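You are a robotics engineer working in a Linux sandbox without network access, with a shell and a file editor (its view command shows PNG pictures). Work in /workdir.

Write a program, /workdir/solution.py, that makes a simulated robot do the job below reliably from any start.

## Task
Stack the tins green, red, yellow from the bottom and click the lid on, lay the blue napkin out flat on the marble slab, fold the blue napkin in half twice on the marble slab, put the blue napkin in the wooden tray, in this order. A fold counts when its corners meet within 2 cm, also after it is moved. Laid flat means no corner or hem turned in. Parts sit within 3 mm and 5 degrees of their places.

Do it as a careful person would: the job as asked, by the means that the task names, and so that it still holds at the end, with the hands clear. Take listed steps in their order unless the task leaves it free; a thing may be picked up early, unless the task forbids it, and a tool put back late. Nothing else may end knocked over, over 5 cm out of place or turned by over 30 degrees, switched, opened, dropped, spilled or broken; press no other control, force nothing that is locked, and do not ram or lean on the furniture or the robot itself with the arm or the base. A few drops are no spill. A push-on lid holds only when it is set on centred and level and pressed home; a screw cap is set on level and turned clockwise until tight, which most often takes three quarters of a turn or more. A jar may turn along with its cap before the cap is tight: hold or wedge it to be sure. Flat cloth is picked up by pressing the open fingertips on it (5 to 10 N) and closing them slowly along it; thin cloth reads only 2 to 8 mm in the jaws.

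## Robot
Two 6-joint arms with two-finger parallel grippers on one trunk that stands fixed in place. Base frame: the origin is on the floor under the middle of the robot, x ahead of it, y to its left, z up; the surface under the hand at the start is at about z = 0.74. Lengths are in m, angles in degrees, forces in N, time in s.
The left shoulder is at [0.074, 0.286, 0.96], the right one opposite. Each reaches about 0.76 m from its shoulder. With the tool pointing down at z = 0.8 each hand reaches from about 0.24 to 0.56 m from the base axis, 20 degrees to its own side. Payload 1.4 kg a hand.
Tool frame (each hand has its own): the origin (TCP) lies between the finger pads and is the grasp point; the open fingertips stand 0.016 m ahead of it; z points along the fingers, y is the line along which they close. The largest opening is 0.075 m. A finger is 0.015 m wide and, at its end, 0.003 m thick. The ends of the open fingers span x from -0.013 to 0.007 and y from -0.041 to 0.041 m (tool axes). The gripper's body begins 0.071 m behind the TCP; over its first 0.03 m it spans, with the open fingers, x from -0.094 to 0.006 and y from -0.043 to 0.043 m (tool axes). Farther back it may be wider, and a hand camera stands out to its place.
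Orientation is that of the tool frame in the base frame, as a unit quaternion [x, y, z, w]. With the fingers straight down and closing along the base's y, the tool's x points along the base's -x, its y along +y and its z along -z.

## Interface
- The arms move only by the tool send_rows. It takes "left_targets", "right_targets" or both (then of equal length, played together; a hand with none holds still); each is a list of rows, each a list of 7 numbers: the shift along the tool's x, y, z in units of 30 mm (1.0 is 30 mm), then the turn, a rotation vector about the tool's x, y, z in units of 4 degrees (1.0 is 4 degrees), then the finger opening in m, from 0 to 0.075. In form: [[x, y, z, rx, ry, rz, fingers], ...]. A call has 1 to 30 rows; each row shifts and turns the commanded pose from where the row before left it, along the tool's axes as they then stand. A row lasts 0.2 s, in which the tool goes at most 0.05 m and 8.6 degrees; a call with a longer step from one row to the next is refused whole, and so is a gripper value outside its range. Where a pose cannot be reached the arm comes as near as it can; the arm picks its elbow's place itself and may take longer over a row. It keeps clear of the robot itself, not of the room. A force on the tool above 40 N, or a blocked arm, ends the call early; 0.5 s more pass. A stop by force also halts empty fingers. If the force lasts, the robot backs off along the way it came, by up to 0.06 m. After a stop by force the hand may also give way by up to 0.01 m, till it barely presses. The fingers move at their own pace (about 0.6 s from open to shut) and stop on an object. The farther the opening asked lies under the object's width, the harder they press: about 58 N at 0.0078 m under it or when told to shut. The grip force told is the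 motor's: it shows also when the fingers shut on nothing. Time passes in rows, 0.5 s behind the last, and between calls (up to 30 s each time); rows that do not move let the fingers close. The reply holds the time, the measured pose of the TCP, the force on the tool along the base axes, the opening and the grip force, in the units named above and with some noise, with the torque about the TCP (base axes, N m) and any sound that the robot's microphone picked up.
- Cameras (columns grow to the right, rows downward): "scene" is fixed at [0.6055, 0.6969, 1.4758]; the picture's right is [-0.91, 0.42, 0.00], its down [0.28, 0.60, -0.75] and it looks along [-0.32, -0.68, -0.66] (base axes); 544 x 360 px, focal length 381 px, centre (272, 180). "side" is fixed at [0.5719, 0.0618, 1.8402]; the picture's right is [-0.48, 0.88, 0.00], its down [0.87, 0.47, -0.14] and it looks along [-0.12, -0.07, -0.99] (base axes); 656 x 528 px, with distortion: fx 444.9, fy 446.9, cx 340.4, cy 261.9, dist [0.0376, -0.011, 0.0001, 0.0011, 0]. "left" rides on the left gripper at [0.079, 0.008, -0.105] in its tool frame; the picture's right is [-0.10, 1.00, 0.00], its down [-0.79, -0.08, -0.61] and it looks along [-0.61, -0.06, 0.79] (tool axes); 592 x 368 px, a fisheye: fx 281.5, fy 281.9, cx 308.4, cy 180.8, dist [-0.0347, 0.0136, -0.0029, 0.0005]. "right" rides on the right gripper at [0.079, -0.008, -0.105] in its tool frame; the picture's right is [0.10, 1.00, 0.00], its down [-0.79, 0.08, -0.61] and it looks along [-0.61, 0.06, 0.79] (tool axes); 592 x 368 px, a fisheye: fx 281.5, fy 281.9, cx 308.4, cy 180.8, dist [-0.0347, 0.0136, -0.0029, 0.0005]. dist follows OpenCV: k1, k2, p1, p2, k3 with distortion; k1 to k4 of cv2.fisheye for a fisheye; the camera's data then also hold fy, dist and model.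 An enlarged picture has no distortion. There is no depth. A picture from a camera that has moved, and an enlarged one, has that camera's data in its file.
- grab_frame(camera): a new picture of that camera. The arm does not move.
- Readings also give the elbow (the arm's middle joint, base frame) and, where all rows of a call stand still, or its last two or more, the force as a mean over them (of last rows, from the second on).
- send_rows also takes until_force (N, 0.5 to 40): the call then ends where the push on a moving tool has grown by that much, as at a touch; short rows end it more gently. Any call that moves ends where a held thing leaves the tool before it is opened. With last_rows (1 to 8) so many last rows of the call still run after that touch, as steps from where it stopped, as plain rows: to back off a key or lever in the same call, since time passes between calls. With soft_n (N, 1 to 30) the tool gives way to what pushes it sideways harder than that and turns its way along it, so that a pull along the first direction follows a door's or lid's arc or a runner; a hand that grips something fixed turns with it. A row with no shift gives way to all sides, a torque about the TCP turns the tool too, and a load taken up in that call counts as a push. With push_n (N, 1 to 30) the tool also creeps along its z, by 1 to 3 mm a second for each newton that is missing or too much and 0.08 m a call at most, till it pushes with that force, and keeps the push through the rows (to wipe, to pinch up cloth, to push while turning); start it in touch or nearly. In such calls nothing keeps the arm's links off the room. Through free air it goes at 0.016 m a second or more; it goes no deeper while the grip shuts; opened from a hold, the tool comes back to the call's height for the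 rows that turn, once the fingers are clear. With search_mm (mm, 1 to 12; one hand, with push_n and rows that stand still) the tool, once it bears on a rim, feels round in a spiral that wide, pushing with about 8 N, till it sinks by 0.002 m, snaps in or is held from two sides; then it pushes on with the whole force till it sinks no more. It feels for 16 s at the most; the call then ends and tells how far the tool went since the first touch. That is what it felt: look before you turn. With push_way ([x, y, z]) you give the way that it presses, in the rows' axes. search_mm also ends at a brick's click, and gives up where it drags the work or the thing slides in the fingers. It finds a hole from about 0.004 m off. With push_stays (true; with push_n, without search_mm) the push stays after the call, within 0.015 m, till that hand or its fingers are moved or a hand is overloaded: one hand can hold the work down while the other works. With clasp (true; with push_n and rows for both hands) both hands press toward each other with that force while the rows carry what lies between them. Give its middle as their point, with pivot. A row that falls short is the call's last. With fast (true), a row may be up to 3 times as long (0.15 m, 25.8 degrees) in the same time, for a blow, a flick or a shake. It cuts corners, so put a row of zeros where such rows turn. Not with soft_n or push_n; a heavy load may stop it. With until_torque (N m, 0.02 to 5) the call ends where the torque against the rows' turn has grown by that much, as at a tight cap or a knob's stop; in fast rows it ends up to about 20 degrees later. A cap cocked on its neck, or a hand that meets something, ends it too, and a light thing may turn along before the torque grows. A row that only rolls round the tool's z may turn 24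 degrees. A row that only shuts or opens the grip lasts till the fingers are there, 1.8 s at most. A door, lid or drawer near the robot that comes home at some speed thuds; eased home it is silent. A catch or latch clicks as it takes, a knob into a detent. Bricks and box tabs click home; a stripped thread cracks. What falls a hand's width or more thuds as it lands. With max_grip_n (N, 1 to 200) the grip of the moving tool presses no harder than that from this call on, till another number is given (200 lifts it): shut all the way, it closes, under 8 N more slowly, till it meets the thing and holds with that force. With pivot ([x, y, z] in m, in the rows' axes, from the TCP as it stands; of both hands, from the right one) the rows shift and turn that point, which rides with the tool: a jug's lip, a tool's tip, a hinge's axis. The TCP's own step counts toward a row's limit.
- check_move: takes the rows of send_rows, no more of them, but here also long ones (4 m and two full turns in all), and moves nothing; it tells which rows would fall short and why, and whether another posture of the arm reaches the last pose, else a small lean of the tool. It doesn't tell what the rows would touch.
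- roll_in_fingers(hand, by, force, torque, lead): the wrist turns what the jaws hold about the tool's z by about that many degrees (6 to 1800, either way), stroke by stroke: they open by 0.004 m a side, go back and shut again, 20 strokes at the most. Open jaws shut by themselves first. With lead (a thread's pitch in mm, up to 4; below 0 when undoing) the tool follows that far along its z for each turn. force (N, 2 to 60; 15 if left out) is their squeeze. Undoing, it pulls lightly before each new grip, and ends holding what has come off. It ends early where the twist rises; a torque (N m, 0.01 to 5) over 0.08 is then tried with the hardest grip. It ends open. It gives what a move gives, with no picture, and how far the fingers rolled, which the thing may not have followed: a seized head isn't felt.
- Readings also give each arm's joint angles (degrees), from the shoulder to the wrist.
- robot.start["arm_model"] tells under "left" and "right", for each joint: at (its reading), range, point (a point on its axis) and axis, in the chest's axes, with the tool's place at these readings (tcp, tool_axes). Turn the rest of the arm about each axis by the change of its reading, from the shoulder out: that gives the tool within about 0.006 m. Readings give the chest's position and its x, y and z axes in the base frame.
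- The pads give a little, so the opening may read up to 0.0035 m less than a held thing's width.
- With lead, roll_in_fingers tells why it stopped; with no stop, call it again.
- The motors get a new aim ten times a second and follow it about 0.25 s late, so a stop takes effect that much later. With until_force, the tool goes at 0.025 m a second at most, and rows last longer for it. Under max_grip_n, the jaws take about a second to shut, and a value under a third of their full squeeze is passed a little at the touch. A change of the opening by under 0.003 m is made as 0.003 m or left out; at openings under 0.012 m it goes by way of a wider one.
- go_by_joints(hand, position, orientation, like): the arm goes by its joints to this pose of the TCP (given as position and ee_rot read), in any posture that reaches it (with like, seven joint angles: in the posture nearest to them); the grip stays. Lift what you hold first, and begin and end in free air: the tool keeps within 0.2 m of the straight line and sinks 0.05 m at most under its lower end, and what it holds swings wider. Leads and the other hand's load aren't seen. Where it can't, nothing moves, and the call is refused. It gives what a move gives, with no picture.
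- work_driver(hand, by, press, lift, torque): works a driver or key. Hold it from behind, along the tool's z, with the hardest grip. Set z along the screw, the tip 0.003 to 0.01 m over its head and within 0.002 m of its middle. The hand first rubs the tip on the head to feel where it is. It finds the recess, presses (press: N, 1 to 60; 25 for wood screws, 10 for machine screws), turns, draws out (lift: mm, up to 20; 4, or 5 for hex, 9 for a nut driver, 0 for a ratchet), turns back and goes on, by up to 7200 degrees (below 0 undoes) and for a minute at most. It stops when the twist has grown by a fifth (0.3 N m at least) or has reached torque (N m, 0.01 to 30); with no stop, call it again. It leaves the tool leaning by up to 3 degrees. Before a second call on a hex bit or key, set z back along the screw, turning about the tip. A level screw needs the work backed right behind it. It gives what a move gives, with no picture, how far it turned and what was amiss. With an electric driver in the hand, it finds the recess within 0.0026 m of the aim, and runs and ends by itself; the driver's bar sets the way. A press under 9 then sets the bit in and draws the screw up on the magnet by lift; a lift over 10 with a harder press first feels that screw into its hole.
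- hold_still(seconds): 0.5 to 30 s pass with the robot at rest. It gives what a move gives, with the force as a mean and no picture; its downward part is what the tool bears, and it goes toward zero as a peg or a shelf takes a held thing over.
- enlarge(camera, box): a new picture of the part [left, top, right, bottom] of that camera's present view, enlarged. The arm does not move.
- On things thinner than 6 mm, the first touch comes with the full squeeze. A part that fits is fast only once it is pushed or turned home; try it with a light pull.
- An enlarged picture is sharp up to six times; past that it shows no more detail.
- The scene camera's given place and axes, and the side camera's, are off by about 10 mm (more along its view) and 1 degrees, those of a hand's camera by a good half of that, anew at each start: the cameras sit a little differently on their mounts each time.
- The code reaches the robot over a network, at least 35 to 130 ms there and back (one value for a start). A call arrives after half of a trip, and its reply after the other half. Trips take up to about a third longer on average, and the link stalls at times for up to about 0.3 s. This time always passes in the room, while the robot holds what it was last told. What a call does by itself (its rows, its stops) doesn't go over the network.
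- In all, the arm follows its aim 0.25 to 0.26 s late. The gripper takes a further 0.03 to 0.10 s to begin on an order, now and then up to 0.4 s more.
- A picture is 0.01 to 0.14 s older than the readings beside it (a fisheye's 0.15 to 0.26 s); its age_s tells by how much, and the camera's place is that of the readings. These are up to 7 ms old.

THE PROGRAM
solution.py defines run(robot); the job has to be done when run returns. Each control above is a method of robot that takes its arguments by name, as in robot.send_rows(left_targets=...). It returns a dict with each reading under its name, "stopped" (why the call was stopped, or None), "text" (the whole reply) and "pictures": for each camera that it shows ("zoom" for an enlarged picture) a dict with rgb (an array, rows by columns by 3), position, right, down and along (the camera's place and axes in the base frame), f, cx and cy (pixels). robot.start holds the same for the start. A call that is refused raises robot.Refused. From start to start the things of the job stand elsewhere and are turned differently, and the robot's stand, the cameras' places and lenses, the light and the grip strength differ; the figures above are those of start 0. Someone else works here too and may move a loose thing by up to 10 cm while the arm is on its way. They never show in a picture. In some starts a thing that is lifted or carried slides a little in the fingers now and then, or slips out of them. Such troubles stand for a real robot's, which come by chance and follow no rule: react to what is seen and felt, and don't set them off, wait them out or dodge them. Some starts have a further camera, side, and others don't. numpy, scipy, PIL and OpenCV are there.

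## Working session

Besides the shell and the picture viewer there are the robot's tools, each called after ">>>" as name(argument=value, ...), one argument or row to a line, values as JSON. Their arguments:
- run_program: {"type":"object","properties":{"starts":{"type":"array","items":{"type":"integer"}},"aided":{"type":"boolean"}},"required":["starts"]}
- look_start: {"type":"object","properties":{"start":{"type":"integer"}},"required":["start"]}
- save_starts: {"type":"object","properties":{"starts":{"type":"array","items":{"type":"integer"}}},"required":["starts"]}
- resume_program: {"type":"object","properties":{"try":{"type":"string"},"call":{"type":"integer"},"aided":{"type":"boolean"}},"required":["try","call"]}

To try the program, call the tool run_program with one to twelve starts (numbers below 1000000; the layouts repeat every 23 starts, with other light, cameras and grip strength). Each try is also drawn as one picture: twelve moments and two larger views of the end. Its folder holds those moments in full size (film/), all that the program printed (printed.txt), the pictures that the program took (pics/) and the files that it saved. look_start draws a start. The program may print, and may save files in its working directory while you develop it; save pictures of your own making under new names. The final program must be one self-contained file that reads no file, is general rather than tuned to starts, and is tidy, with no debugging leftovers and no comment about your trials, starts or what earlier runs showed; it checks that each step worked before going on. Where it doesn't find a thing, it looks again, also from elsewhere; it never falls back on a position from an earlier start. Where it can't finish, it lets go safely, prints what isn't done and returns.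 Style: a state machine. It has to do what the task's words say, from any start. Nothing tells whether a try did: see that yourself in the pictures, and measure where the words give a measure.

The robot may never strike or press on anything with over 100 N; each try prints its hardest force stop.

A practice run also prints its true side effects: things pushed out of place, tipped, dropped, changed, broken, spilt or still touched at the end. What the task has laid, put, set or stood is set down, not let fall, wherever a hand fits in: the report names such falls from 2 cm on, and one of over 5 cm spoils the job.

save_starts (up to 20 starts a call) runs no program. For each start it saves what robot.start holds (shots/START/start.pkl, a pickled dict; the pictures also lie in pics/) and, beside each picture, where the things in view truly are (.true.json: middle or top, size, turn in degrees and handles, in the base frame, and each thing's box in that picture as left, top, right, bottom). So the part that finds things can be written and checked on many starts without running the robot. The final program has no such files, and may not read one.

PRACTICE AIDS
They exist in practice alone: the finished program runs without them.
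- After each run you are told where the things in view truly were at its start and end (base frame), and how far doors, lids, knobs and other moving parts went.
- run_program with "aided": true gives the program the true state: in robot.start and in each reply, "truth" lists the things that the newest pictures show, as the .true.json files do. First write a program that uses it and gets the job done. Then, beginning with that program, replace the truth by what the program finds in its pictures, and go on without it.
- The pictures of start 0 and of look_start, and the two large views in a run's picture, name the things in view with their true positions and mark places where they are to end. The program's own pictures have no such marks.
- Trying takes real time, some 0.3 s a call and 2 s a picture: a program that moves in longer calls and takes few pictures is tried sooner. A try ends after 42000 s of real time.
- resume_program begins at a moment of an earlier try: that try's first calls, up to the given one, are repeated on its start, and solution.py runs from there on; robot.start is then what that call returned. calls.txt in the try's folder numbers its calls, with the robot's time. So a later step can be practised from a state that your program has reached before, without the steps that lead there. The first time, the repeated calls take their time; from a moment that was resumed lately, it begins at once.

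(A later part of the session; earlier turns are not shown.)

```bash
cd /workdir && cat src/e_napkin.py
```

```text
def within_reach(middle, sides, reach):
    """Draws a point between the hands towards the robot till neither hand is farther than reach from its arm's foot."""
    limits = [arm.chain.foot[0] + np.sqrt(reach ** 2 - (middle + side - arm.chain.foot)[1] ** 2) for arm, side in sides.items()]
    return np.r_[min(middle[0], *limits), middle[1:]]


class Napkin:
    """The napkin: how it lies, and how it is spread, folded and put away."""

    def __init__(self, rig):
        self.rig, self.hands = rig, ClothHands(rig)
        self.cloth, self.swatches = None, []
        self.spine = -AHEAD

    @property
    def bench(self):
        """The near middle of the place, in reach of both arms, where the napkin is spread."""
        x, y, z = self.rig.slab.centre
        return np.array([max(x - 0.13, 0.29), y - 0.12, z])

    def lane(self):
        """Where the middle of the doubled napkin belongs: easy to lay out and to fold again."""
        x, y, z = self.rig.slab.centre
        return np.array([np.clip(0.385, x - 0.09, x + 0.02), y, z])

    # ------------------------------------------------------------ looking

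    def ground(self, centre, reach):
        """A plan of the surface that cloth would lie on; it bridges the step round the slab."""
        plan, slab = Plan(centre, reach, 0.001), self.rig.slab
        bridge = slab.centre[2] - np.maximum(slab.beyond(plan.points) - 0.02, 0) / 3
        plan.points[..., 2] = np.maximum(self.rig.on_surface(plan.points)[..., 2], bridge)
        return plan

    def observe(self, centre, radius=0.21):
        """Looks with a free hand till all of the napkin has been seen, but for the end that the right hand may hold."""
        rig, holders, views = self.rig, self.hands.holders, []
        arm = rig.left if holders else rig.nearer(centre)
        if not holders:
            rig.rest(rig.other(arm))
        hidden = disc(centre, radius)
        while len(hidden) > 3 and len(views) < 4:
            views.append(rig.go_look(arm, rig.on_surface(np.r_[hidden, ring(centre, radius)])))
            for top, width in (post for name, post in rig.posts.items() if name == "lid"):
                views[-1].cover(np.r_[ring(top, width + 0.004), ring(rig.on_surface(top), width + 0.004)])
            self.cloth = Cloth(self.ground(centre, 0.3), views)
            centre, hidden = self.cloth.centre, self.cloth.hidden
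            if holders:
                hidden = hidden[hidden[:, 1] > self.cloth.outline[:, 1].max() - 0.15]

    def search(self):
        """Finds the napkin where it was last seen, or else round the slab."""
        slab = self.rig.slab.centre
        zones = [slab + [0.1, -0.32, 0], slab, self.bench + 0.2 * AHEAD, slab + [0.1, 0.3, 0], slab + [0, -0.55, 0]]
        for zone in zones if self.cloth is None else [self.cloth.centre, *zones]:
            with contextlib.suppress(Setback):
                return self.observe(zone)
        raise Setback("the napkin is nowhere in sight")

    def locate_tray(self):
        """Finds the tray where it was last seen, or else round the slab."""
        rig = self.rig
        zones = [rig.slab.centre + [x, y, 0] for x, y in ((0.1, 0.32), (0.2, 0.3), (0, 0.36), (0.1, -0.32))]
        for zone in zones if rig.tray is None else [rig.tray.centre, *zones]:
            zone = at_height(zone, rig.table + TRAY_HEIGHT)
            for _ in range(2):
                view = rig.go_look(rig.nearer(zone), disc(zone, 0.19))
                score, tray = find_tray(view, zone)
                if score > 0.55 and view.shows(tray.outline(4)).mean() > 0.8:
                    rig.tray = tray
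                    return
                zone = tray.centre if score > 0.3 else zone
        raise Setback("the wooden tray is not in sight")

    def shows_near_hem(self):
        right, left = self.cloth.near_hem()
        return 0.26 < norm(left - right) < 0.335 and self.cloth.share > 0.45

    def has_shape(self, depth, width, slack):
        """Whether the napkin is a rectangle of these measures, with no hem or corner in by more than a slack."""
        corners = self.cloth.corners
        sides = np.roll(corners, -1, 0) - corners
        border = (corners + np.linspace(0, 1, 12)[:, None, None] * sides).reshape(-1, 3)
        lacks = [depth, width] * 2 - norm(sides)
        return lacks.min() > -0.03 and max(lacks.max(), self.cloth.gaps(border).max()) < slack

    def is_nearly_flat(self):
        return self.cloth.share > 0.85 and self.has_shape(NAPKIN_SIDE, NAPKIN_SIDE, 0.07)

    def is_flat(self):
        return self.has_shape(0.307, 0.307, 0.011) and self.cloth.share > 0.995

    def is_halved(self):
        return self.has_shape(0.154, 0.311, 0.025) or self.has_shape(0.311, 0.154, 0.025)

    def lies_at(self, place):
        """Whether the napkin is wholly on the slab, and about at a place."""
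        return self.rig.slab.beyond(self.cloth.outline).max() < 0.004 and norm(level(self.cloth.centre - place)) < 0.05

    def is_quartered(self):
        return self.has_shape(0.154, 0.154, 0.025)

    def is_folded(self):
        return self.is_halved() or self.is_quartered()

    def is_in_tray(self):
        return self.rig.tray.beyond(self.cloth.outline).max() < 0

    # ------------------------------------------------------------ spreading

    def best_bite(self, arm, costs, keenness):
        """The bite at the point of the outline where these costs and those of the pinch are least."""
        cloth = self.cloth
        costs = costs + 30 * np.maximum(arm.distance(cloth.outline) - 0.6, 0)
        options = [(costs[i], Bite(cloth.outline[i], cloth.inward[i], keenness)) for i in np.argsort(costs)[:80:4]]
        return min(options, key=lambda option: option[0] + self.hands.plan_pinches({arm: option[1]})[1])[1]

    def corner_bite(self, arm):
        """A bite on a hem beside what looks most like a free corner."""
        cloth = self.cloth
        merits = 3 * cloth.cornerness + 8 * norm(cloth.outline - cloth.centre)
        tips = merits == ndimage.maximum_filter1d(merits, 21, mode="wrap")
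        merits = merits[tips] + self.rig.random.normal(0, 0.3, tips.sum())
        costs = (50 * np.abs(cdist(cloth.outline, cloth.outline[tips]) - 0.03) - merits).min(1)
        return self.best_bite(arm, costs - cloth.hemness, 0.7)

    def take_corner(self, arm):
        """Takes hold near a corner; of a folded napkin it takes the top layer alone, so that the folds fall open."""
        if self.is_folded():
            corner, legs = self.folded[0], legs_of(self.folded)[0]
            point = corner + self.rig.random.uniform(0.036, 0.044) * legs.sum(0)
            self.hands.gather({arm: Bite.astride(point, legs[0], 0.042, 3.0)}, 6, 0.009)
        else:
            self.hands.pinch({arm: self.corner_bite(arm)})

    def is_in_reach(self):
        return self.rig.right.distance(self.folded[0] if self.is_folded() else self.cloth.outline).min() < 0.62

    def fetch(self):
        """Brings the napkin into the right arm's reach."""
        arm = self.rig.left
        self.rig.rest(self.rig.right)
        self.take_corner(arm)
        self.hands.carry({arm: [arm.tip + 0.15 * UP, self.rig.slab.centre + 0.36 * UP, self.bench + [0.08, 0, 0.04]]})
        self.hands.release([arm])

    def draw_out(self):
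        """Lets the napkin hang from the right hand and drags it out to the right, so that a corner trails."""
        rig, arm, slab = self.rig, self.rig.right, self.rig.slab.centre
        start = np.array([self.bench[0] + 0.06, min(slab[1] + 0.13, 0.19), slab[2] + 0.42])
        end = rig.on_surface(start - 0.52 * LEFT) + 0.03 * UP
        rig.rest(rig.left)
        self.take_corner(arm)
        self.hands.carry({arm: [arm.tip + 0.15 * UP, at_height((arm.tip + start) / 2, start[2] - 0.01), *drape(start, end)]})
        self.observe(end + 0.31 * LEFT, 0.15)

    def stretch(self):
        """Takes a hem well up from the trailing corner with the left hand and lays the napkin away, folded askew."""
        rig, cloth = self.rig, self.cloth
        spokes = norm(cloth.outline - cloth.outline[norm(cloth.outline - rig.right.tip).argmax()])
        self.hands.pinch({rig.left: self.best_bite(rig.left, 25 * np.abs(spokes - 0.13) - 1.5 * cloth.hemness, 1.0)})
        span = norm(rig.left.tip - rig.right.tip) + 0.02
        sides = {rig.left: span / 2 * LEFT, rig.right: -span / 2 * LEFT}
        end = within_reach(self.bench + 0.28 * AHEAD + 0.04 * UP, sides, 0.7)
        way = drape(self.bench + 0.27 * UP, end)
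        self.hands.carry({arm: [arm.tip + 0.12 * UP, *way + side] for arm, side in sides.items()})
        self.hands.release(sides)
        self.observe(end + [-0.1, 0.04, 0], 0.23)

    def put_down(self):
        """Lowers whatever the hands still hold onto the bench and lets go."""
        hands = self.hands
        hands.holders = [arm for arm in hands.holders if hands.holds_cloth(arm)]
        if hands.holders:
            try:
                middle = np.mean([arm.tip for arm in hands.holders], axis=0)
                if middle[2] > self.bench[2] + 0.07:
                    for arm in set(self.rig.arms) - set(hands.holders):
                        self.rig.rest(arm)
                    hands.carry({arm: [arm.tip - middle + self.bench + [0.12, 0, 0.04]] for arm in hands.holders})
            finally:
                hands.release(hands.holders)

    # ------------------------------------------------------------ laying flat

    def take_near_hem(self, goal):
        """Pinches the near hem with both hands; returns their offsets from its middle once it runs across, and the twist to that."""
        rig = self.rig
        right, left = self.cloth.near_hem()
        along = unit(level(left - right))
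        inward, twist = np.cross(along, UP), np.pi / 2 - bearing(along)
        plans = []
        for insets in itertools.product((0.038, 0.052, 0.066), repeat=2):
            bites = {rig.left: Bite(left - insets[0] * along, inward), rig.right: Bite(right + insets[1] * along, inward)}
            sides = {arm: (bite.edge - (left + right) / 2) @ along * LEFT for arm, bite in bites.items()}
            for arm, side in sides.items():
                bites[arm].later = self.hands.overturn(arm, goal + side, twist)
            plans.append((self.hands.plan_pinches(bites)[1] + 20 * sum(insets), bites, sides))
        _, bites, sides = min(plans, key=lambda plan: plan[0])
        self.hands.pinch(bites)
        return sides, twist

    def lay_flat(self):
        """Lets the napkin hang by its near hem beyond the slab and draws it out towards the robot."""
        slab = self.rig.slab.centre
        end = slab - (NAPKIN_SIDE / 2 - 0.03) * AHEAD + 0.028 * UP
        taut = (NAPKIN_SIDE + 0.015) / norm(np.subtract(*self.cloth.near_hem()))
        sides, twist = self.take_near_hem(end)
        top = within_reach(slab + 0.26 * AHEAD + 0.31 * UP, sides, 0.74)
        way = np.array([top, *drape(top - 0.05 * UP, end + 0.03 * AHEAD), end])
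        self.hands.carry({arm: [arm.tip + 0.14 * UP, *way + taut * side] for arm, side in sides.items()}, twist, 0.9, 0.04)
        self.hands.release(sides)
        self.observe(slab, 0.23)

    def skew_to(self, square):
        """The least twist that sets the napkin's sides along those of a square."""
        near_right, far_right, far_left, near_left = self.cloth.corners
        return wrap(square.yaw - bearing(far_right + far_left - near_right - near_left), np.pi / 2)

    def slide_to(self, place, twist, force=6):
        middle = self.cloth.corners.mean(0)
        self.hands.slide(middle, place, twist, bearing(place - middle), np.array([0.02, 0, 0.05, -0.05]) * self.cloth.share, force)
        self.spine = yawed(twist) @ self.spine
        self.observe(place, norm(self.cloth.corners - middle).max() + 0.015)

    def worst_flaw(self):
        """Where the napkin falls shortest of its square: that spot of the outline, the side's outward direction, and by how much."""
        cloth = self.cloth
        sides = np.roll(cloth.box, -1, 0) - cloth.box
        border = cloth.box[:, None] + np.linspace(0.02, 0.98, 25)[:, None] * sides[:, None]
        gaps = cloth.gaps(border.reshape(-1, 3)).reshape(4, -1) + np.maximum(0.305 - np.roll(norm(sides), 1), 0)[:, None]
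        side = (gaps.max(1) + 2 * gaps.mean(1) + self.rig.random.normal([0, 0.002, -0.004, 0], 0.002)).argmax()
        spot = cloth.outline[norm(cloth.outline - border[side, gaps[side].argmax()]).argmin()]
        return spot, unit(np.cross(sides[side], UP)), gaps[side].max()

    def scrape(self):
        """Slides the worst side off a free edge of the slab and back, so that the edge turns out what is tucked under."""
        slab, (_, side, gap) = self.rig.slab, self.worst_flaw()
        outward = max(slab.outward([0, 2, 3]), key=lambda way: way @ (side + 0.3 * AHEAD))
        twist = wrap(bearing(outward) - bearing(side))
        beyond = slab.centre + min(0.065 + max(1.7 * gap, 0.04), 0.17) * outward - 0.025 * abs(twist) * LEFT
        self.hands.slide(self.cloth.corners.mean(0), beyond, twist, bearing(side), [0, 0.05, -0.05, 0.1, -0.1])
        self.hands.slide(beyond, slab.centre, 0.0, bearing(slab.centre - beyond), [0.1, 0.05, 0, -0.05, -0.1])
        self.observe(slab.centre, 0.23)

    def sweep(self):
        """Brushes outward over the worst flaw, to turn out what lies folded on top."""
        spot, _, gap = self.worst_flaw()
        inward = unit(self.cloth.inward[norm(self.cloth.outline - spot) < 0.015].sum(0))
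        self.hands.sweep(self.rig.nearer(spot), spot + min(gap + 0.025, 0.055) * inward, -inward)
        self.observe(self.cloth.centre, 0.23)

    # ------------------------------------------------------------ folding

    def find_corner(self, swatch, corner, legs):
        """Looks down on a corner of the outline; returns where the top layer has the corner that a swatch shows, and how well that fits."""
        rig, guess = self.rig, corner + 0.004 * UP
        arm = rig.nearer(guess)
        rig.rest(rig.other(arm))
        view = rig.go_look(arm, disc(guess + 0.02 * legs.sum(0), 0.08))
        found, fit = swatch.find([view], guess + 0.005 * legs.sum(0), legs, 15, 0)
        return at_height(found if fit > 0.5 else guess, corner[2])

    def fold_once(self):
        """Lifts the napkin by its middle line and lays the hanging halves out together; returns by how much their corners miss."""
        rig, hands, corners = self.rig, self.hands, self.cloth.corners
        self.swatches = [Swatch(self.cloth.views, *corner) for corner in zip(corners, legs_of(corners))]
        middle, along = corners.mean(0), unit(corners[2:].sum(0) - corners[:2].sum(0))
        sides = {rig.left: 0.139 * LEFT, rig.right: -0.139 * LEFT}
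        top = self.lane + [0.19, 0, 0.16]
        rise = np.array([at_height(0.6 * middle + 0.4 * top, top[2] - 0.01), top])
        descent = np.r_[drape(top - 0.02 * UP, self.lane + [-0.055, 0, 0.015], 1.1), [self.lane + [-0.06, 0, 0.013]]]
        hands.gather({arm: Bite.astride(middle + 0.97 * side[1] * along, np.cross(along, UP), 0.042) for arm, side in sides.items()}, 7)
        hands.carry({arm: [arm.tip + 0.05 * UP, *rise + side] for arm, side in sides.items()}, np.pi / 2 - bearing(along))
        hands.carry({arm: descent + side for arm, side in sides.items()}, 0.0, 0.6)
        hands.release(sides)
        self.spine = -AHEAD
        self.observe(self.lane, 0.2)
        corners = self.cloth.corners
        return max(norm(self.find_corner(self.swatches[i], corners[i], legs_of(corners)[i]) - corners[i]) for i in (1, 2))

    @property
    def folded(self):
        """The folded napkin's corners on the slab's level, anticlockwise, ending with those of its last fold."""
        corners = at_height(self.cloth.corners, self.rig.slab.centre[2])
        return np.roll(corners, -np.argmax(unit(np.roll(corners, -1, 0) - corners) @ np.cross(self.spine, UP)), 0)

    def overhangs(self):
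        """Whether the doubled napkin's near corners stick out from the slab enough for a grip, and too little to droop."""
        near, far = self.folded[:2]
        return 0.016 < self.rig.slab.beyond(near) < 0.026 and abs(bearing(far - near) - 0.5) < 0.2

    def slide_out(self):
        """Turns the doubled napkin askew, and slides it till its near corners overhang the slab's right edge."""
        slab, corners = self.rig.slab, self.folded
        twist = slab.yaw + np.radians(30) - bearing(corners[1] - corners[0])
        goal = slab.centre + np.array([max(0.36 - slab.centre[0], -0.1), slab.side / 2 + 0.024]) @ slab.outward([0, 3])
        self.slide_to(goal - yawed(twist) @ (corners[0] - corners.mean(0)), twist)

    def see_lower_corner(self, guess):
        """Looks from the left hand, past the lifted end, at the far right corner; returns it and its legs."""
        middle = guess + [0.06, 0.06, 0]
        cloth = Cloth(self.ground(middle, 0.12), [self.rig.look(self.rig.left, disc(middle, 0.2))])
        front = cloth.outline[:, 0] > cloth.outline[:, 0].max() - 0.04
        corner = max(cloth.outline[front], key=lambda point: point @ (AHEAD - LEFT))
        start, end = fit_line(cloth.outline[front & (cloth.inward[:, 0] < -0.8)], corner, corner + 0.12 * LEFT)
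        legs = unit([np.cross(UP, end - start), end - start])
        return cloth.sharpen(corner, legs), legs

    def fold_twice(self):
        """Turns the near end over onto the far one, held at its corners and at its crease; returns by how much the corners miss."""
        rig, hands, slab = self.rig, self.hands, self.rig.slab
        near, far, _, crease_end = corners = self.folded
        (onward, leftward), _, _, (crease, _) = legs_of(corners)
        goal = np.r_[max(PP['x'], slab.centre[0]), slab.centre[1] - 0.125, slab.centre[2]]
        slants = {rig.right: hands.scoop(rig.right, near, legs_of(corners)[0], goal), rig.left: -PP['slant']}
        inward = yawed(slants[rig.left]) @ crease
        hands.pinch({rig.left: Bite(crease_end + PP['a'] * crease - PP['b'] * leftward - PP['d'] * inward, inward, 20.0, PP['d'],
                                    np.radians((3, 1.5, 4.5)[hands.misses % 3]), hands.overturn(rig.left, goal + 0.14 * LEFT, 1.0))})
        holds = {arm: level(arm.tip - near) @ np.linalg.pinv([onward, leftward]) for arm in rig.arms}
        log('NOTE holds', mm(list(holds.values()))); close_up(rig, rig.left)
        hands.turn_over({arm: goal + [0, hold[1], 0] for arm, hold in holds.items()}, slants, AHEAD, 0.025,
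                        [[-0.18, 0.04, 50], [-0.19, 0.09, 60], [-0.19, 0.13, 70], [-0.19, 0.175, 80],
                         [-0.15, 0.17, 90], [-0.115, 0.15, 100], [-0.09, 0.125, 110], [-0.07, 0.1, 115]])
        corner, legs = self.see_lower_corner(goal)
        log('NOTE lower', mm(corner - goal), mm(sorted(truec(rig) - corner, key=norm)[:2]), np.degrees(bearing(legs)).round()); fixed('scene', corner + [-0.1, 0.07, 0.05], 0.14, 'hang')
        hands.turn_over({arm: corner + hold @ legs for arm, hold in holds.items()}, slants, -legs[0], 0.015,
                        [[-0.06, 0.08, 120], [-0.04, 0.05, 120], [-0.022, 0.028, 120], [-0.008, PP['z'], 120]])
        fixed('scene', corner + [-0.06, 0.07, 0], 0.11, 'down'); log('NOTE down', mm(truec(rig) - corner), 'tips', mm(rig.right.tip - corner), mm(rig.left.tip - corner), desc(rig.right.pose)); checkpoint(JOB[0])
        hands.release(rig.arms)
        self.spine = legs[0]
        self.observe(corner + NAPKIN_SIDE / 4 * legs.sum(0), 0.13)
        return norm(self.find_corner(self.swatches[0], self.folded[0], legs_of(self.folded)[0]) - [corner, self.folded[0]]).max()

    # ------------------------------------------------------------ putting away

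    @property
    def trayward(self):
        """The direction along the tray's sides that leads from the slab into it."""
        return max(self.rig.tray.outward(np.arange(4)), key=lambda out: out @ (self.rig.tray.centre - self.rig.slab.centre))

    def line_up(self):
        """Slides the packet to where the slab lies straight before the tray, and turns its last fold that way."""
        slab, tray, corners = self.rig.slab, self.rig.tray, self.folded
        twist = wrap(bearing(self.trayward) - bearing(corners[2:].mean(0) - corners.mean(0)))
        place = tray.centre - (self.trayward @ (tray.centre - slab.centre) - 0.06) * self.trayward
        self.slide_to(slab.centre + np.clip(level(place - slab.centre), -0.11, 0.11), twist, 10)

    def put_away(self):
        """Pinches the packet across its last fold and draws it over the rim, that fold first."""
        rig, tray = self.rig, self.rig.tray
        arm, corners, onward = rig.nearer(tray.centre), self.folded, self.trayward
        edge = corners[2:].mean(0)
        spoke = edge - corners.mean(0)
        twist = wrap(bearing(onward) - bearing(spoke))
        end = at_height(tray.centre + (norm(spoke) - 0.008) * onward, rig.table + TRAY_FLOOR + 0.01)
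        way = end + np.array([[-0.26, 0.025], [-0.2, 0.045], [-0.14, 0.055], [-0.09, 0.05], [-0.045, 0.035], [0, 0]]) @ [onward, UP]
        way = way[(way - edge) @ onward >= min((end - edge) @ onward, 0)]
        bite = Bite(edge, -unit(spoke), 20.0, 0.022 + 0.003 * (self.hands.misses % 3), np.radians(8),
                    self.hands.stiff_carry(arm, way, yawed(twist)))
        self.hands.pinch({arm: bite})
        self.hands.carry({arm: [arm.tip + 0.02 * UP + 0.01 * onward, *way]}, twist, 0.0, 0.015, 100)
        self.hands.release([arm])
        self.observe(tray.centre, 0.16)
```

```bash
cd /workdir && cat src/f_job.py src/b3_napkin.py exp/common.py exp/loop.py exp/k.py; cat /tmp/k_f2.py
```

```text
# ---------------------------------------------------------------- the job

class Job:
    """The state machine: each state is a method that returns the name of the next one."""

    AFTER_SETBACK = {"calibrate": "calibrate", "find_parts": "find_parts", "move_part": "find_parts"}
    PATIENCE = {"calibrate": 4, "find_parts": 10, "fold_once": 8, "finish": 3}
    REMEDIES = ("scrape", "sweep", "scrape", "sweep", "scrape")

    def __init__(self, robot):
        self.rig = Rig(robot)
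        self.tiffin, self.napkin = Tiffin(self.rig), Napkin(self.rig)
        self.state, self.visits = "calibrate", collections.Counter()
        self.folds, self.layings, self.remedies = 0, 0, 0

    def calibrate(self):
        self.rig.locate_slab()
        self.rig.calibrate()
        return "find_parts"

    def find_parts(self):
        if self.tiffin.next is None:
            return "find_napkin"
        self.tiffin.survey()
        return "move_part"

    def move_part(self):
        self.tiffin.move_next()
        return "move_part" if self.tiffin.next else "find_napkin"

    def find_napkin(self):
        self.napkin.search()
        return self.next_for_napkin()

    def next_for_napkin(self):
        """The state that follows from how the napkin lies; a fold only counts while the napkin keeps its shape."""
        napkin = self.napkin
        if self.folds == 2 and napkin.is_quartered():
            napkin.locate_tray()
            if napkin.is_in_tray():
                return "finish"
            return "tuck_in" if self.rig.tray.beyond(napkin.cloth.centre) < -0.055 else "line_up"
        if self.folds == 1 and napkin.is_halved():
            return "fold_twice" if napkin.overhangs() else "slide_out"
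        self.folds = 0
        if napkin.is_flat():
            return "fold_once" if napkin.lies_at(self.rig.slab.centre) else "centre"
        if napkin.is_nearly_flat() and self.remedies < len(self.REMEDIES):
            self.remedies += 1
            return self.REMEDIES[self.remedies - 1]
        if napkin.shows_near_hem() and not napkin.is_folded() and self.layings < 2:
            return "lay_flat"
        return "draw_out" if napkin.is_in_reach() else "fetch"

    def fetch(self):
        self.napkin.fetch()
        return "find_napkin"

    def draw_out(self):
        self.layings, self.remedies = 0, 0
        self.napkin.draw_out()
        return "stretch"

    def stretch(self):
        self.napkin.stretch()
        return self.next_for_napkin()

    def lay_flat(self):
        self.layings, self.remedies = self.layings + 1, 0
        self.napkin.lay_flat()
        return self.next_for_napkin()

    def scrape(self):
        self.napkin.scrape()
        return self.next_for_napkin()

    def sweep(self):
        self.napkin.sweep()
        return self.next_for_napkin()

    def centre(self):
        self.napkin.slide_to(self.rig.slab.centre, self.napkin.skew_to(self.rig.slab))
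        return self.next_for_napkin()

    def fold_once(self):
        self.folds = 1 if self.napkin.fold_once() <= FOLD_TOLERANCE else 0
        return self.next_for_napkin()

    def slide_out(self):
        self.napkin.slide_out()
        return self.next_for_napkin()

    def fold_twice(self):
        self.folds = 2 if self.napkin.fold_twice() <= FOLD_TOLERANCE else 0
        return self.next_for_napkin()

    def line_up(self):
        if self.rig.slab.beyond(self.napkin.cloth.centre) < -0.04:
            self.napkin.line_up()
        return "put_away" if self.napkin.is_quartered() else "find_napkin"

    def put_away(self):
        self.napkin.put_away()
        return self.next_for_napkin()

    def tuck_in(self):
        self.napkin.slide_to(self.rig.tray.centre, self.napkin.skew_to(self.rig.tray), 10)
        return self.next_for_napkin()

    def finish(self):
        for arm in self.rig.arms:
            self.rig.rest(arm)
        return "done"

    def step(self):
        """Runs one state; after a setback the hands put down what they hold, and the robot looks again."""
        try:
            self.state = getattr(self, self.state)()
        except (Setback, self.rig.robot.Refused) as setback:
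            self.report(setback)
            self.state = self.AFTER_SETBACK.get(self.state, "find_napkin")
            with contextlib.suppress(Setback, self.rig.robot.Refused):
                self.tiffin.put_back()
                self.napkin.put_down()

    def report(self, setback):
        print(f"Setback in {self.state}: {setback}")

    def left_to_do(self):
        stacking = ["click the lid on" if name == "lid" else f"stack the {name} tin" for name in PARTS[len(self.tiffin.stack):]]
        folding = ["lay the napkin flat and fold it", "fold the napkin a second time", "put the napkin in the tray"]
        return stacking + folding[self.folds:]

    def run(self):
        while self.state != "done" and self.visits[self.state] < self.PATIENCE.get(self.state, 30):
            self.visits[self.state] += 1
            self.step()
        if self.state == "done":
            print("The job is done.")
            return
        with contextlib.suppress(Setback, self.rig.robot.Refused):
            self.finish()
        print("Not done: " + "; ".join(self.left_to_do()) + ".")


def run(robot):
    Job(robot).run()


# ---------------------------------------------------------------- seeing the napkin and the tray

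def looks_like_tray(rgb):
    red, green, blue = np.moveaxis(rgb, -1, 0)
    return (green - blue < 0.49 * (red - blue)) & (red > 1.25 * blue) & (green > 0.42 * red) & (red > 40)


def find_tray(view, around):
    """The tray's place near a point, on that level, and how well a reddish square fits there."""
    plan = Plan(around, 0.3, 0.002)
    rgb = view.sample(plan.points)
    napkin = morph(blueness(rgb) > 0.16, cv2.MORPH_CLOSE, 8)
    votes = np.where(looks_like_tray(rgb) | napkin, 1.0 - 0.3 * napkin, -1.0 * (looks_like_wood(rgb) | looks_like_marble(rgb)))
    return best_square(plan, votes * view.shows(plan.points), TRAY_SIDE)


def blueness(rgb):
    return np.log((rgb[..., 2] + 12) / (rgb[..., 0] + 12))


def morph(mask, operation, radius):
    kernel = cv2.getStructuringElement(cv2.MORPH_ELLIPSE, (2 * radius + 1, 2 * radius + 1))
    return cv2.morphologyEx(mask.astype(np.uint8), operation, kernel) > 0


def weave_of(blue, mask):
    """The local direction of the check, as complex numbers with four times its bearing."""
    down, across = np.gradient(cv2.GaussianBlur(blue.astype(np.float32), (0, 0), 2))
    weights = np.hypot(down, across) * morph(mask, cv2.MORPH_ERODE, 4)
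    angles = 4 * np.arctan2(down, across)
    real, imaginary, total = (cv2.GaussianBlur(weights * part, (0, 0), 14) for part in (np.cos(angles), np.sin(angles), 1))
    return (real + 1j * imaginary) / (total + 1e-4)


def fit_line(points, start, end, doubt=0.02):
    """Shifts the ends of a stretch sideways, by about doubt at most, onto the line that most of the points follow."""
    along = unit(level(end - start))
    across = np.cross(UP, along)
    shares = (points - start) @ along / norm(level(end - start))
    shifts = consensus(np.c_[1 - shares, shares], (points - start) @ across, np.ones(len(points)), np.full(2, doubt), 0.003)
    return np.array([start, end]) + shifts[:, None] * across


def legs_of(corners):
    """For each corner of a four-sided figure, the directions of its sides: lengthwise, then across."""
    return unit(corners[[[1, 3], [0, 2], [3, 1], [2, 0]]] - corners[:, None])


class Cloth:
    """The napkin's silhouette on a plan with millimetre cells, pieced together from views."""

    def __init__(self, plan, views):
        self.plan, self.views = plan, views
        shown, blue, stripes = np.zeros((3, *plan.points.shape[:2]), bool)
        for view in views:
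            rgb, fresh = view.sample(plan.points), view.shows(plan.points) & ~shown
            tint = cv2.GaussianBlur(blueness(rgb), (0, 0), 1)
            blue |= morph(fresh & (tint > 0.16) & (rgb[..., 2] > rgb[..., 0] + 14), cv2.MORPH_OPEN, 1)
            stripes |= fresh & (tint > -0.115) & (rgb[..., 0] < view.glare)
            shown |= fresh
        stripes = morph(stripes & morph(blue, cv2.MORPH_DILATE, 9), cv2.MORPH_OPEN, 2)
        labels, _ = ndimage.label(ndimage.binary_fill_holes(morph(blue | stripes, cv2.MORPH_CLOSE, 9)))
        self.mask = mask = (labels > 0) & (labels == np.bincount(labels.ravel(), blue.ravel()).argmax())
        self.share = mask.sum() * (plan.cell / NAPKIN_SIDE) ** 2
        if self.share < 0.03:
            raise Setback("the napkin is not in sight")
        self.centre = plan.points[mask].mean(0)
        self.hidden = plan.points[morph(mask, cv2.MORPH_DILATE, 12) & ~shown][::40]
        columns, rows = cv2.findContours(mask.astype(np.uint8), cv2.RETR_EXTERNAL, cv2.CHAIN_APPROX_NONE)[0][0][::3, 0].T
        border, weave = plan.points[rows, columns], weave_of(blue, mask)[rows, columns]
        inward = unit(np.cross(np.roll(border, -6, 0) - np.roll(border, 6, 0), UP))
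        behind, ahead = (unit(level(np.roll(border, steps, 0) - border)) for steps in (12, -12))
        hemness, *leg_fits = (np.real(weave * np.exp(-4j * bearing(way))) for way in (inward, behind, ahead))
        cornerness = np.maximum(np.min(leg_fits, axis=0), 0) * np.cross(behind, ahead)[:, 2]
        in_view = morph(shown, cv2.MORPH_ERODE, 6)[rows, columns]
        if in_view.sum() < 20:
            raise Setback("the napkin's edge is not in sight")
        self.outline, self.inward, self.hemness, self.cornerness = (part[in_view] for part in (border, inward, hemness, cornerness))

    def near_hem(self):
        """The right and left end of the longest straight hem that faces the robot."""
        facing = (self.inward[:, 0] > 0.6) & (self.hemness > 0.2)
        if facing.sum() >= 20:
            points = self.outline[facing]
            start, end = fit_line(points, *(np.median(points, 0) + [[0, -0.15, 0], [0, 0.15, 0]]), 0.08)
            along = unit(end - start)
            places, offsets = np.array([along, np.cross(along, UP)]) @ (self.outline - start).T
            hem = places[facing & (np.abs(offsets) < 0.012) & (np.abs(self.inward @ along) < 0.4)]
            if len(hem) >= 20:
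                places = places[(np.abs(offsets) < 0.015) & (places > hem.min() - 0.025) & (places < hem.max() + 0.025)]
                return start + np.array([[places.min()], [places.max()]]) * along
        return np.array([self.centre, self.centre])

    def box(self):
        """The corners of the smallest rectangle round the outline: near right, far right, far left, near left."""
        box = self.plan.place(cv2.boxPoints(cv2.minAreaRect(self.plan.cells(self.outline).astype(np.float32))))
        return at_height(box[np.argsort(bearing(box - box.mean(0)))], self.centre[2])

    def corners(self):
        """The corners of the best four-sided figure, in the same order."""
        lines = []
        for start, end in zip(self.box, np.roll(self.box, -1, 0)):
            inward = np.cross(UP, unit(end - start))
            points = self.outline[(self.inward @ inward > 0.8) & ((self.outline - start) @ inward < 0.05)]
            lines.append(np.cross(*at_height(fit_line(points, start, end), 1.0)))
        crossings = np.cross(np.roll(lines, 1, 0), lines)
        crossings = at_height(crossings / crossings[:, 2:], self.centre[2])
        return np.array([self.sharpen(*corner) for corner in zip(crossings, legs_of(crossings))])

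    def sharpen(self, corner, legs):
        """Moves a corner to where the stretches of the outline next to it would meet."""
        for _ in range(2):
            places = ((self.outline - corner) @ np.linalg.pinv(legs)).T
            beside = (np.abs(places) < 0.015) & (np.abs(places[::-1] - 0.025) < 0.011)
            corner = corner + (np.array([np.median(np.r_[off[near], 0]) for off, near in zip(places, beside)]) + 0.0007) @ legs
        return corner

    def gaps(self, points):
        """How far points lie from the outline."""
        return cdist(points[:, :2], self.outline[:, :2]).min(1)


class Swatch:
    """The look of the napkin at one of its corners, by which that corner is found again."""

    def __init__(self, views, corner, legs):
        self.tints = self.sample(views, corner, legs, -15, 48)

    @staticmethod
    def sample(views, corner, legs, first, last):
        """The tints on a millimetre grid along a corner's legs."""
        points = corner + np.dstack(np.meshgrid(*[np.arange(first, last) / 1000] * 2)) @ legs
        tints = np.select([view.shows(points) for view in views], [blueness(view.sample(points)) for view in views])
        return cv2.GaussianBlur(np.clip(tints, -0.18, 0.3).astype(np.float32), (0, 0), 1.5)

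    def find(self, views, guess, legs, reach, margin):
        """The corner's place within reach (mm) of a guess, and how well it fits; margin (mm) is the bare ground round it."""
        area = self.sample(views, guess, legs, -margin - reach, 48 + reach)
        fits = cv2.matchTemplate(area, self.tints[15 - margin:, 15 - margin:], cv2.TM_CCOEFF_NORMED)
        _, fit, _, cell = cv2.minMaxLoc(fits)
        return guess + (np.array(cell) - reach) / 1000 @ legs, fit
mm=lambda x:(np.array(x)*1e3).round().astype(int).tolist()
def runno(): return int(os.getcwd().split('/runs/')[1][:3])
def truec(rig):
    sl=rig.slab; return sl.centre+(np.array(tru('blue napkin')['own_corners'])-SPY.truth['marble slab']['top'])@yawed(sl.yaw).T
def spread4(tag=''):
    if 'blue napkin' not in SPY.truth: return
    c=np.array(tru('blue napkin')['own_corners']); d=cdist(c,c)[np.triu_indices(4,1)]; log('SPREAD',tag,mm(d[d<0.15]),mm(c-[0,0,0.75]),'top',mm(tru('blue napkin')['top_z']-0.75))
MOMENTS={}
def moment(run,ck,call=None):
    for l in open(f'/workdir/runs/{run}/calls.txt'):
        if l.split()[0]==str(call or ck): MOMENTS[float(l.split()[1])]=(run,ck,call or ck)
def moment2(run,ck,run2,call):
    for l in open(f'/workdir/runs/{run2}/calls.txt'):
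        if l.split()[0]==str(call): MOMENTS[float(l.split()[1])]=(run,ck,call)
def auto(f):
    global run
    def run(robot):
        k=min(MOMENTS,key=lambda k:abs(k-robot.start['time'])); job=quick(robot,*MOMENTS[k]); log('FROM',MOMENTS[k]); job.__dict__.setdefault('leeway',1.0)
        try: f(job,job.rig,job.napkin)
        except Exception: log(traceback.format_exc())
        log('END')
STOP=(); ONCE=True; MAXV=3
def main(job):
    while job.state!='done' and job.visits[job.state]<MAXV and job.state not in STOP:
        s=job.state; job.visits[s]+=1; job.step()
        if s in('fold_once','fold_twice','line_up','put_away'):
            fixed('scene',job.napkin.cloth.centre,0.14 if s=='fold_once' else 0.1,s); spread4(s)
            if ONCE and (s=='put_away' and job.state!='find_napkin' or not job.folds and job.state!='find_napkin'): break
def onward(job,rig,n): job.state='find_napkin'; main(job)
def relc(rig,tag,ref=2):
    c=truec(rig); d=cdist(c,c).max(); log('REL',tag,mm(c-at_height(c[ref],rig.slab.centre[2])),'max3',mm(d),'max2',mm(cdist(c[:,:2],c[:,:2]).max()),'ref',mm(c[ref,:2]),'top',mm(tru('blue napkin')['top_z']-0.75))
_rel=ClothHands.release
def _rel2(h,arms): arms=list(arms); log('  release at',[round(a.opening*1e3,1) for a in arms]); _rel(h,arms)
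ClothHands.release=_rel2
def rec(tag,rig,**k):
    if 'blue napkin' in SPY.truth: pickle.dump(dict(tag=tag,n=SPY.n,true=truec(rig),top=tru('blue napkin')['top_z'],tips={a.name:a.pose for a in rig.arms},jaws={a.name:a.opening for a in rig.arms},**k),open('rec.pkl','ab'))
def _around(name):
    f=getattr(Napkin,name)
    def g(n):
        rec('before '+name,n.rig,est=n.cloth.corners); r=f(n); rec('after '+name,n.rig,est=n.cloth.corners,box=n.cloth.box,r=r); log('  RESULT',name,r and round(r*1e3)); return r
    setattr(Napkin,name,g)
for _n in('fold_once','fold_twice','line_up','put_away'): _around(_n)
_wrap(Napkin,'worst_flaw',lambda n,r:log('  flaw',mm(r[0]-n.cloth.centre)[:2],r[1].round(1)[:2],mm(r[2])))
JAM=0.0075; PP=dict(slant=0.85,a=0.021,b=0.021,d=0.03,bite=0.0115,x=0.46,z=0.01)
_wrap(Rig,'set_jaws',lambda rig,r,o:max(o.values())==0 and JOB[0].napkin.hands.holders and log('  shut',[round(a.opening*1e3,1) for a in o]))
_wrap(ClothHands,'pinch',lambda h,*a:rec('pinched',h.rig)); _wrap(ClothHands,'gather',lambda h,*a:rec('pinched',h.rig))
_wrap(Swatch,'find',lambda s,r,views,guess,legs,*a:rec('find',JOB[0].rig,guess=guess,legs=legs,tints=s.tints,found=r,est=JOB[0].napkin.cloth.corners))
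_wrap(Napkin,'put_away',lambda n,r:n.find_corner(n.swatches[0],n.folded[0],legs_of(n.folded)[0]))
FOLD_TOLERANCE=np.inf; LIMIT=1e9; SOFT,HARD=4300,5500
def _carried(h,r,ways,*a,**k):
    if JOB[0].state in('fold_once','fold_twice'):
        fixed('scene',np.mean([a.tip for a in ways],0)-0.04*UP,0.16 if len(ways)>1 else 0.12,'carried'); rec('carried',h.rig)
_wrap(ClothHands,'carry',_carried)
def _shut(rig,r,o):
    if max(o.values())==0 and JOB[0].state in('fold_once','fold_twice'):
        for a in o: close_up(rig,a,0.07)
_wrap(Rig,'set_jaws',_shut)
def main(job):
    rnd=np.random.default_rng(int(os.getcwd().split('start')[-1].split('/')[0])+1000*runno()); el=lambda:time.time()-SPY.t0; errors=0
    while job.state!='done' and el()<HARD+400*job.folds and errors<5 and job.visits['find_parts']<10:
        s=job.state; job.visits[s]+=1
        if s in('fold_once','fold_twice'):
            PP.update({k:float(rnd.choice(v)) for k,v in CHOICES.items()}); log('PP',PP); rec('PP',job.rig,pp=dict(PP))
        try:
            job.step()
            if s in('fold_once','fold_twice','put_away') and job.state!='find_napkin':
                fixed('scene',job.napkin.cloth.centre,0.14 if s=='fold_once' else 0.1,s); spread4(s)
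                c=np.array(tru('blue napkin')['own_corners']); d=np.sort(cdist(c,c)[np.triu_indices(4,1)])
                if job.folds and (d[1]>0.022 if s=='fold_once' else s=='fold_twice' and el()<SOFT):
                    job.folds=0; job.state=job.next_for_napkin()
        except Exception: log(traceback.format_exc()); errors+=1; job.state='find_napkin'
CHOICES=dict(w1=[0.04,0.046],lean1=[0.6,1.05],drag1=[0.005,0.06],off2=[0,0.015],f2=[8,16],lift2=[0,0.003])
moment('099_start15',295)
def fold(n,a,dip,z=0.01,back=0.008):
    self=n; rig, hands, slab = self.rig, self.hands, self.rig.slab
    corners=at_height(n.cloth.corners,slab.centre[2]); L=legs_of(corners); near=corners[0]
    goal = np.r_[max(0.46, slab.centre[0]), slab.centre[1] - 0.155, slab.centre[2]]
    idx={rig.right:0,rig.left:3}; slants={rig.right:0.8,rig.left:-0.8}
    hands.pinch({arm:Bite(corners[i],unit(L[i].sum(0)),20.0,a[arm.name],np.radians(dip),hands.overturn(arm,goal+corners[i]-near,-slants[arm])) for arm,i in idx.items()})
    for arm in rig.arms: close_up(rig,arm,0.05); log('NOTE in hand',arm.name, mm(sorted(apply(inverse(arm.pose), truec(rig)), key=norm)[0]), arm.opening, mm(arm.tip - corners[idx[arm]]))
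    holds = {arm: level(arm.tip - near) @ np.linalg.pinv(L[0]) for arm in rig.arms}
    hands.turn_over({arm: goal + [0, hold[1], 0] for arm, hold in holds.items()}, slants, AHEAD, 0.025,
                    [[-0.18, 0.04, 50], [-0.19, 0.09, 60], [-0.19, 0.13, 70], [-0.19, 0.175, 80],
                     [-0.15, 0.17, 90], [-0.115, 0.15, 100], [-0.09, 0.125, 110], [-0.07, 0.1, 115]])
    fixed('scene', goal + [-0.1, 0.15, 0.05], 0.17, 'hang')
    c=truec(rig); c=c[np.argsort(c[:,2])[:2]]; c=at_height(c[np.argsort(c[:,1])],slab.centre[2]); corner=c[0]; legs=unit([np.cross(UP,c[1]-c[0]),c[1]-c[0]])
    log('NOTE lower',mm(c-goal))
    hands.turn_over({arm: corner + hold @ legs for arm, hold in holds.items()}, slants, -legs[0], 0.015,
                    [[-0.06, 0.08, 120], [-0.04, 0.05, 120], [-0.014-back, 0.028, 120], [-back, z, 120]])
    for arm,p in zip((rig.right,rig.left),c): close_up(rig,arm,0.05); log('NOTE down',mm(sorted(truec(rig)-p,key=norm)[:2]),'tip',mm(arm.tip-p),desc(arm.pose))
    hands.release(rig.arms)
    for arm in rig.arms: rig.rest(arm)
    fixed('scene', goal + [-0.07, 0.15, 0.0], 0.14, 'end')
    for p in c: log('NOTE end',mm(sorted(truec(rig)-p,key=norm)[:2]))
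def f(job,rig,n): n.observe(rig.slab.centre,0.23); n.slide_to(rig.slab.centre+[0.04,-0.02,0],n.skew_to(rig.slab)); checkpoint(job); log("CK"); fold(n,dict(left=0.033,right=0.033),3)
auto(f)
moment('191_start15',403); STOP=('draw_out','lay_flat'); FOLD_TOLERANCE=1
def f(job,rig,n): job.visits.clear(); job.visits['fold_twice']=2; job.state='fold_twice'; main(job)
Napkin.locate_tray=lambda n:setattr(n.rig,'tray',Square(np.array([0.468,0.6,0.762]),0.02,TRAY_SIDE))
auto(f)
```

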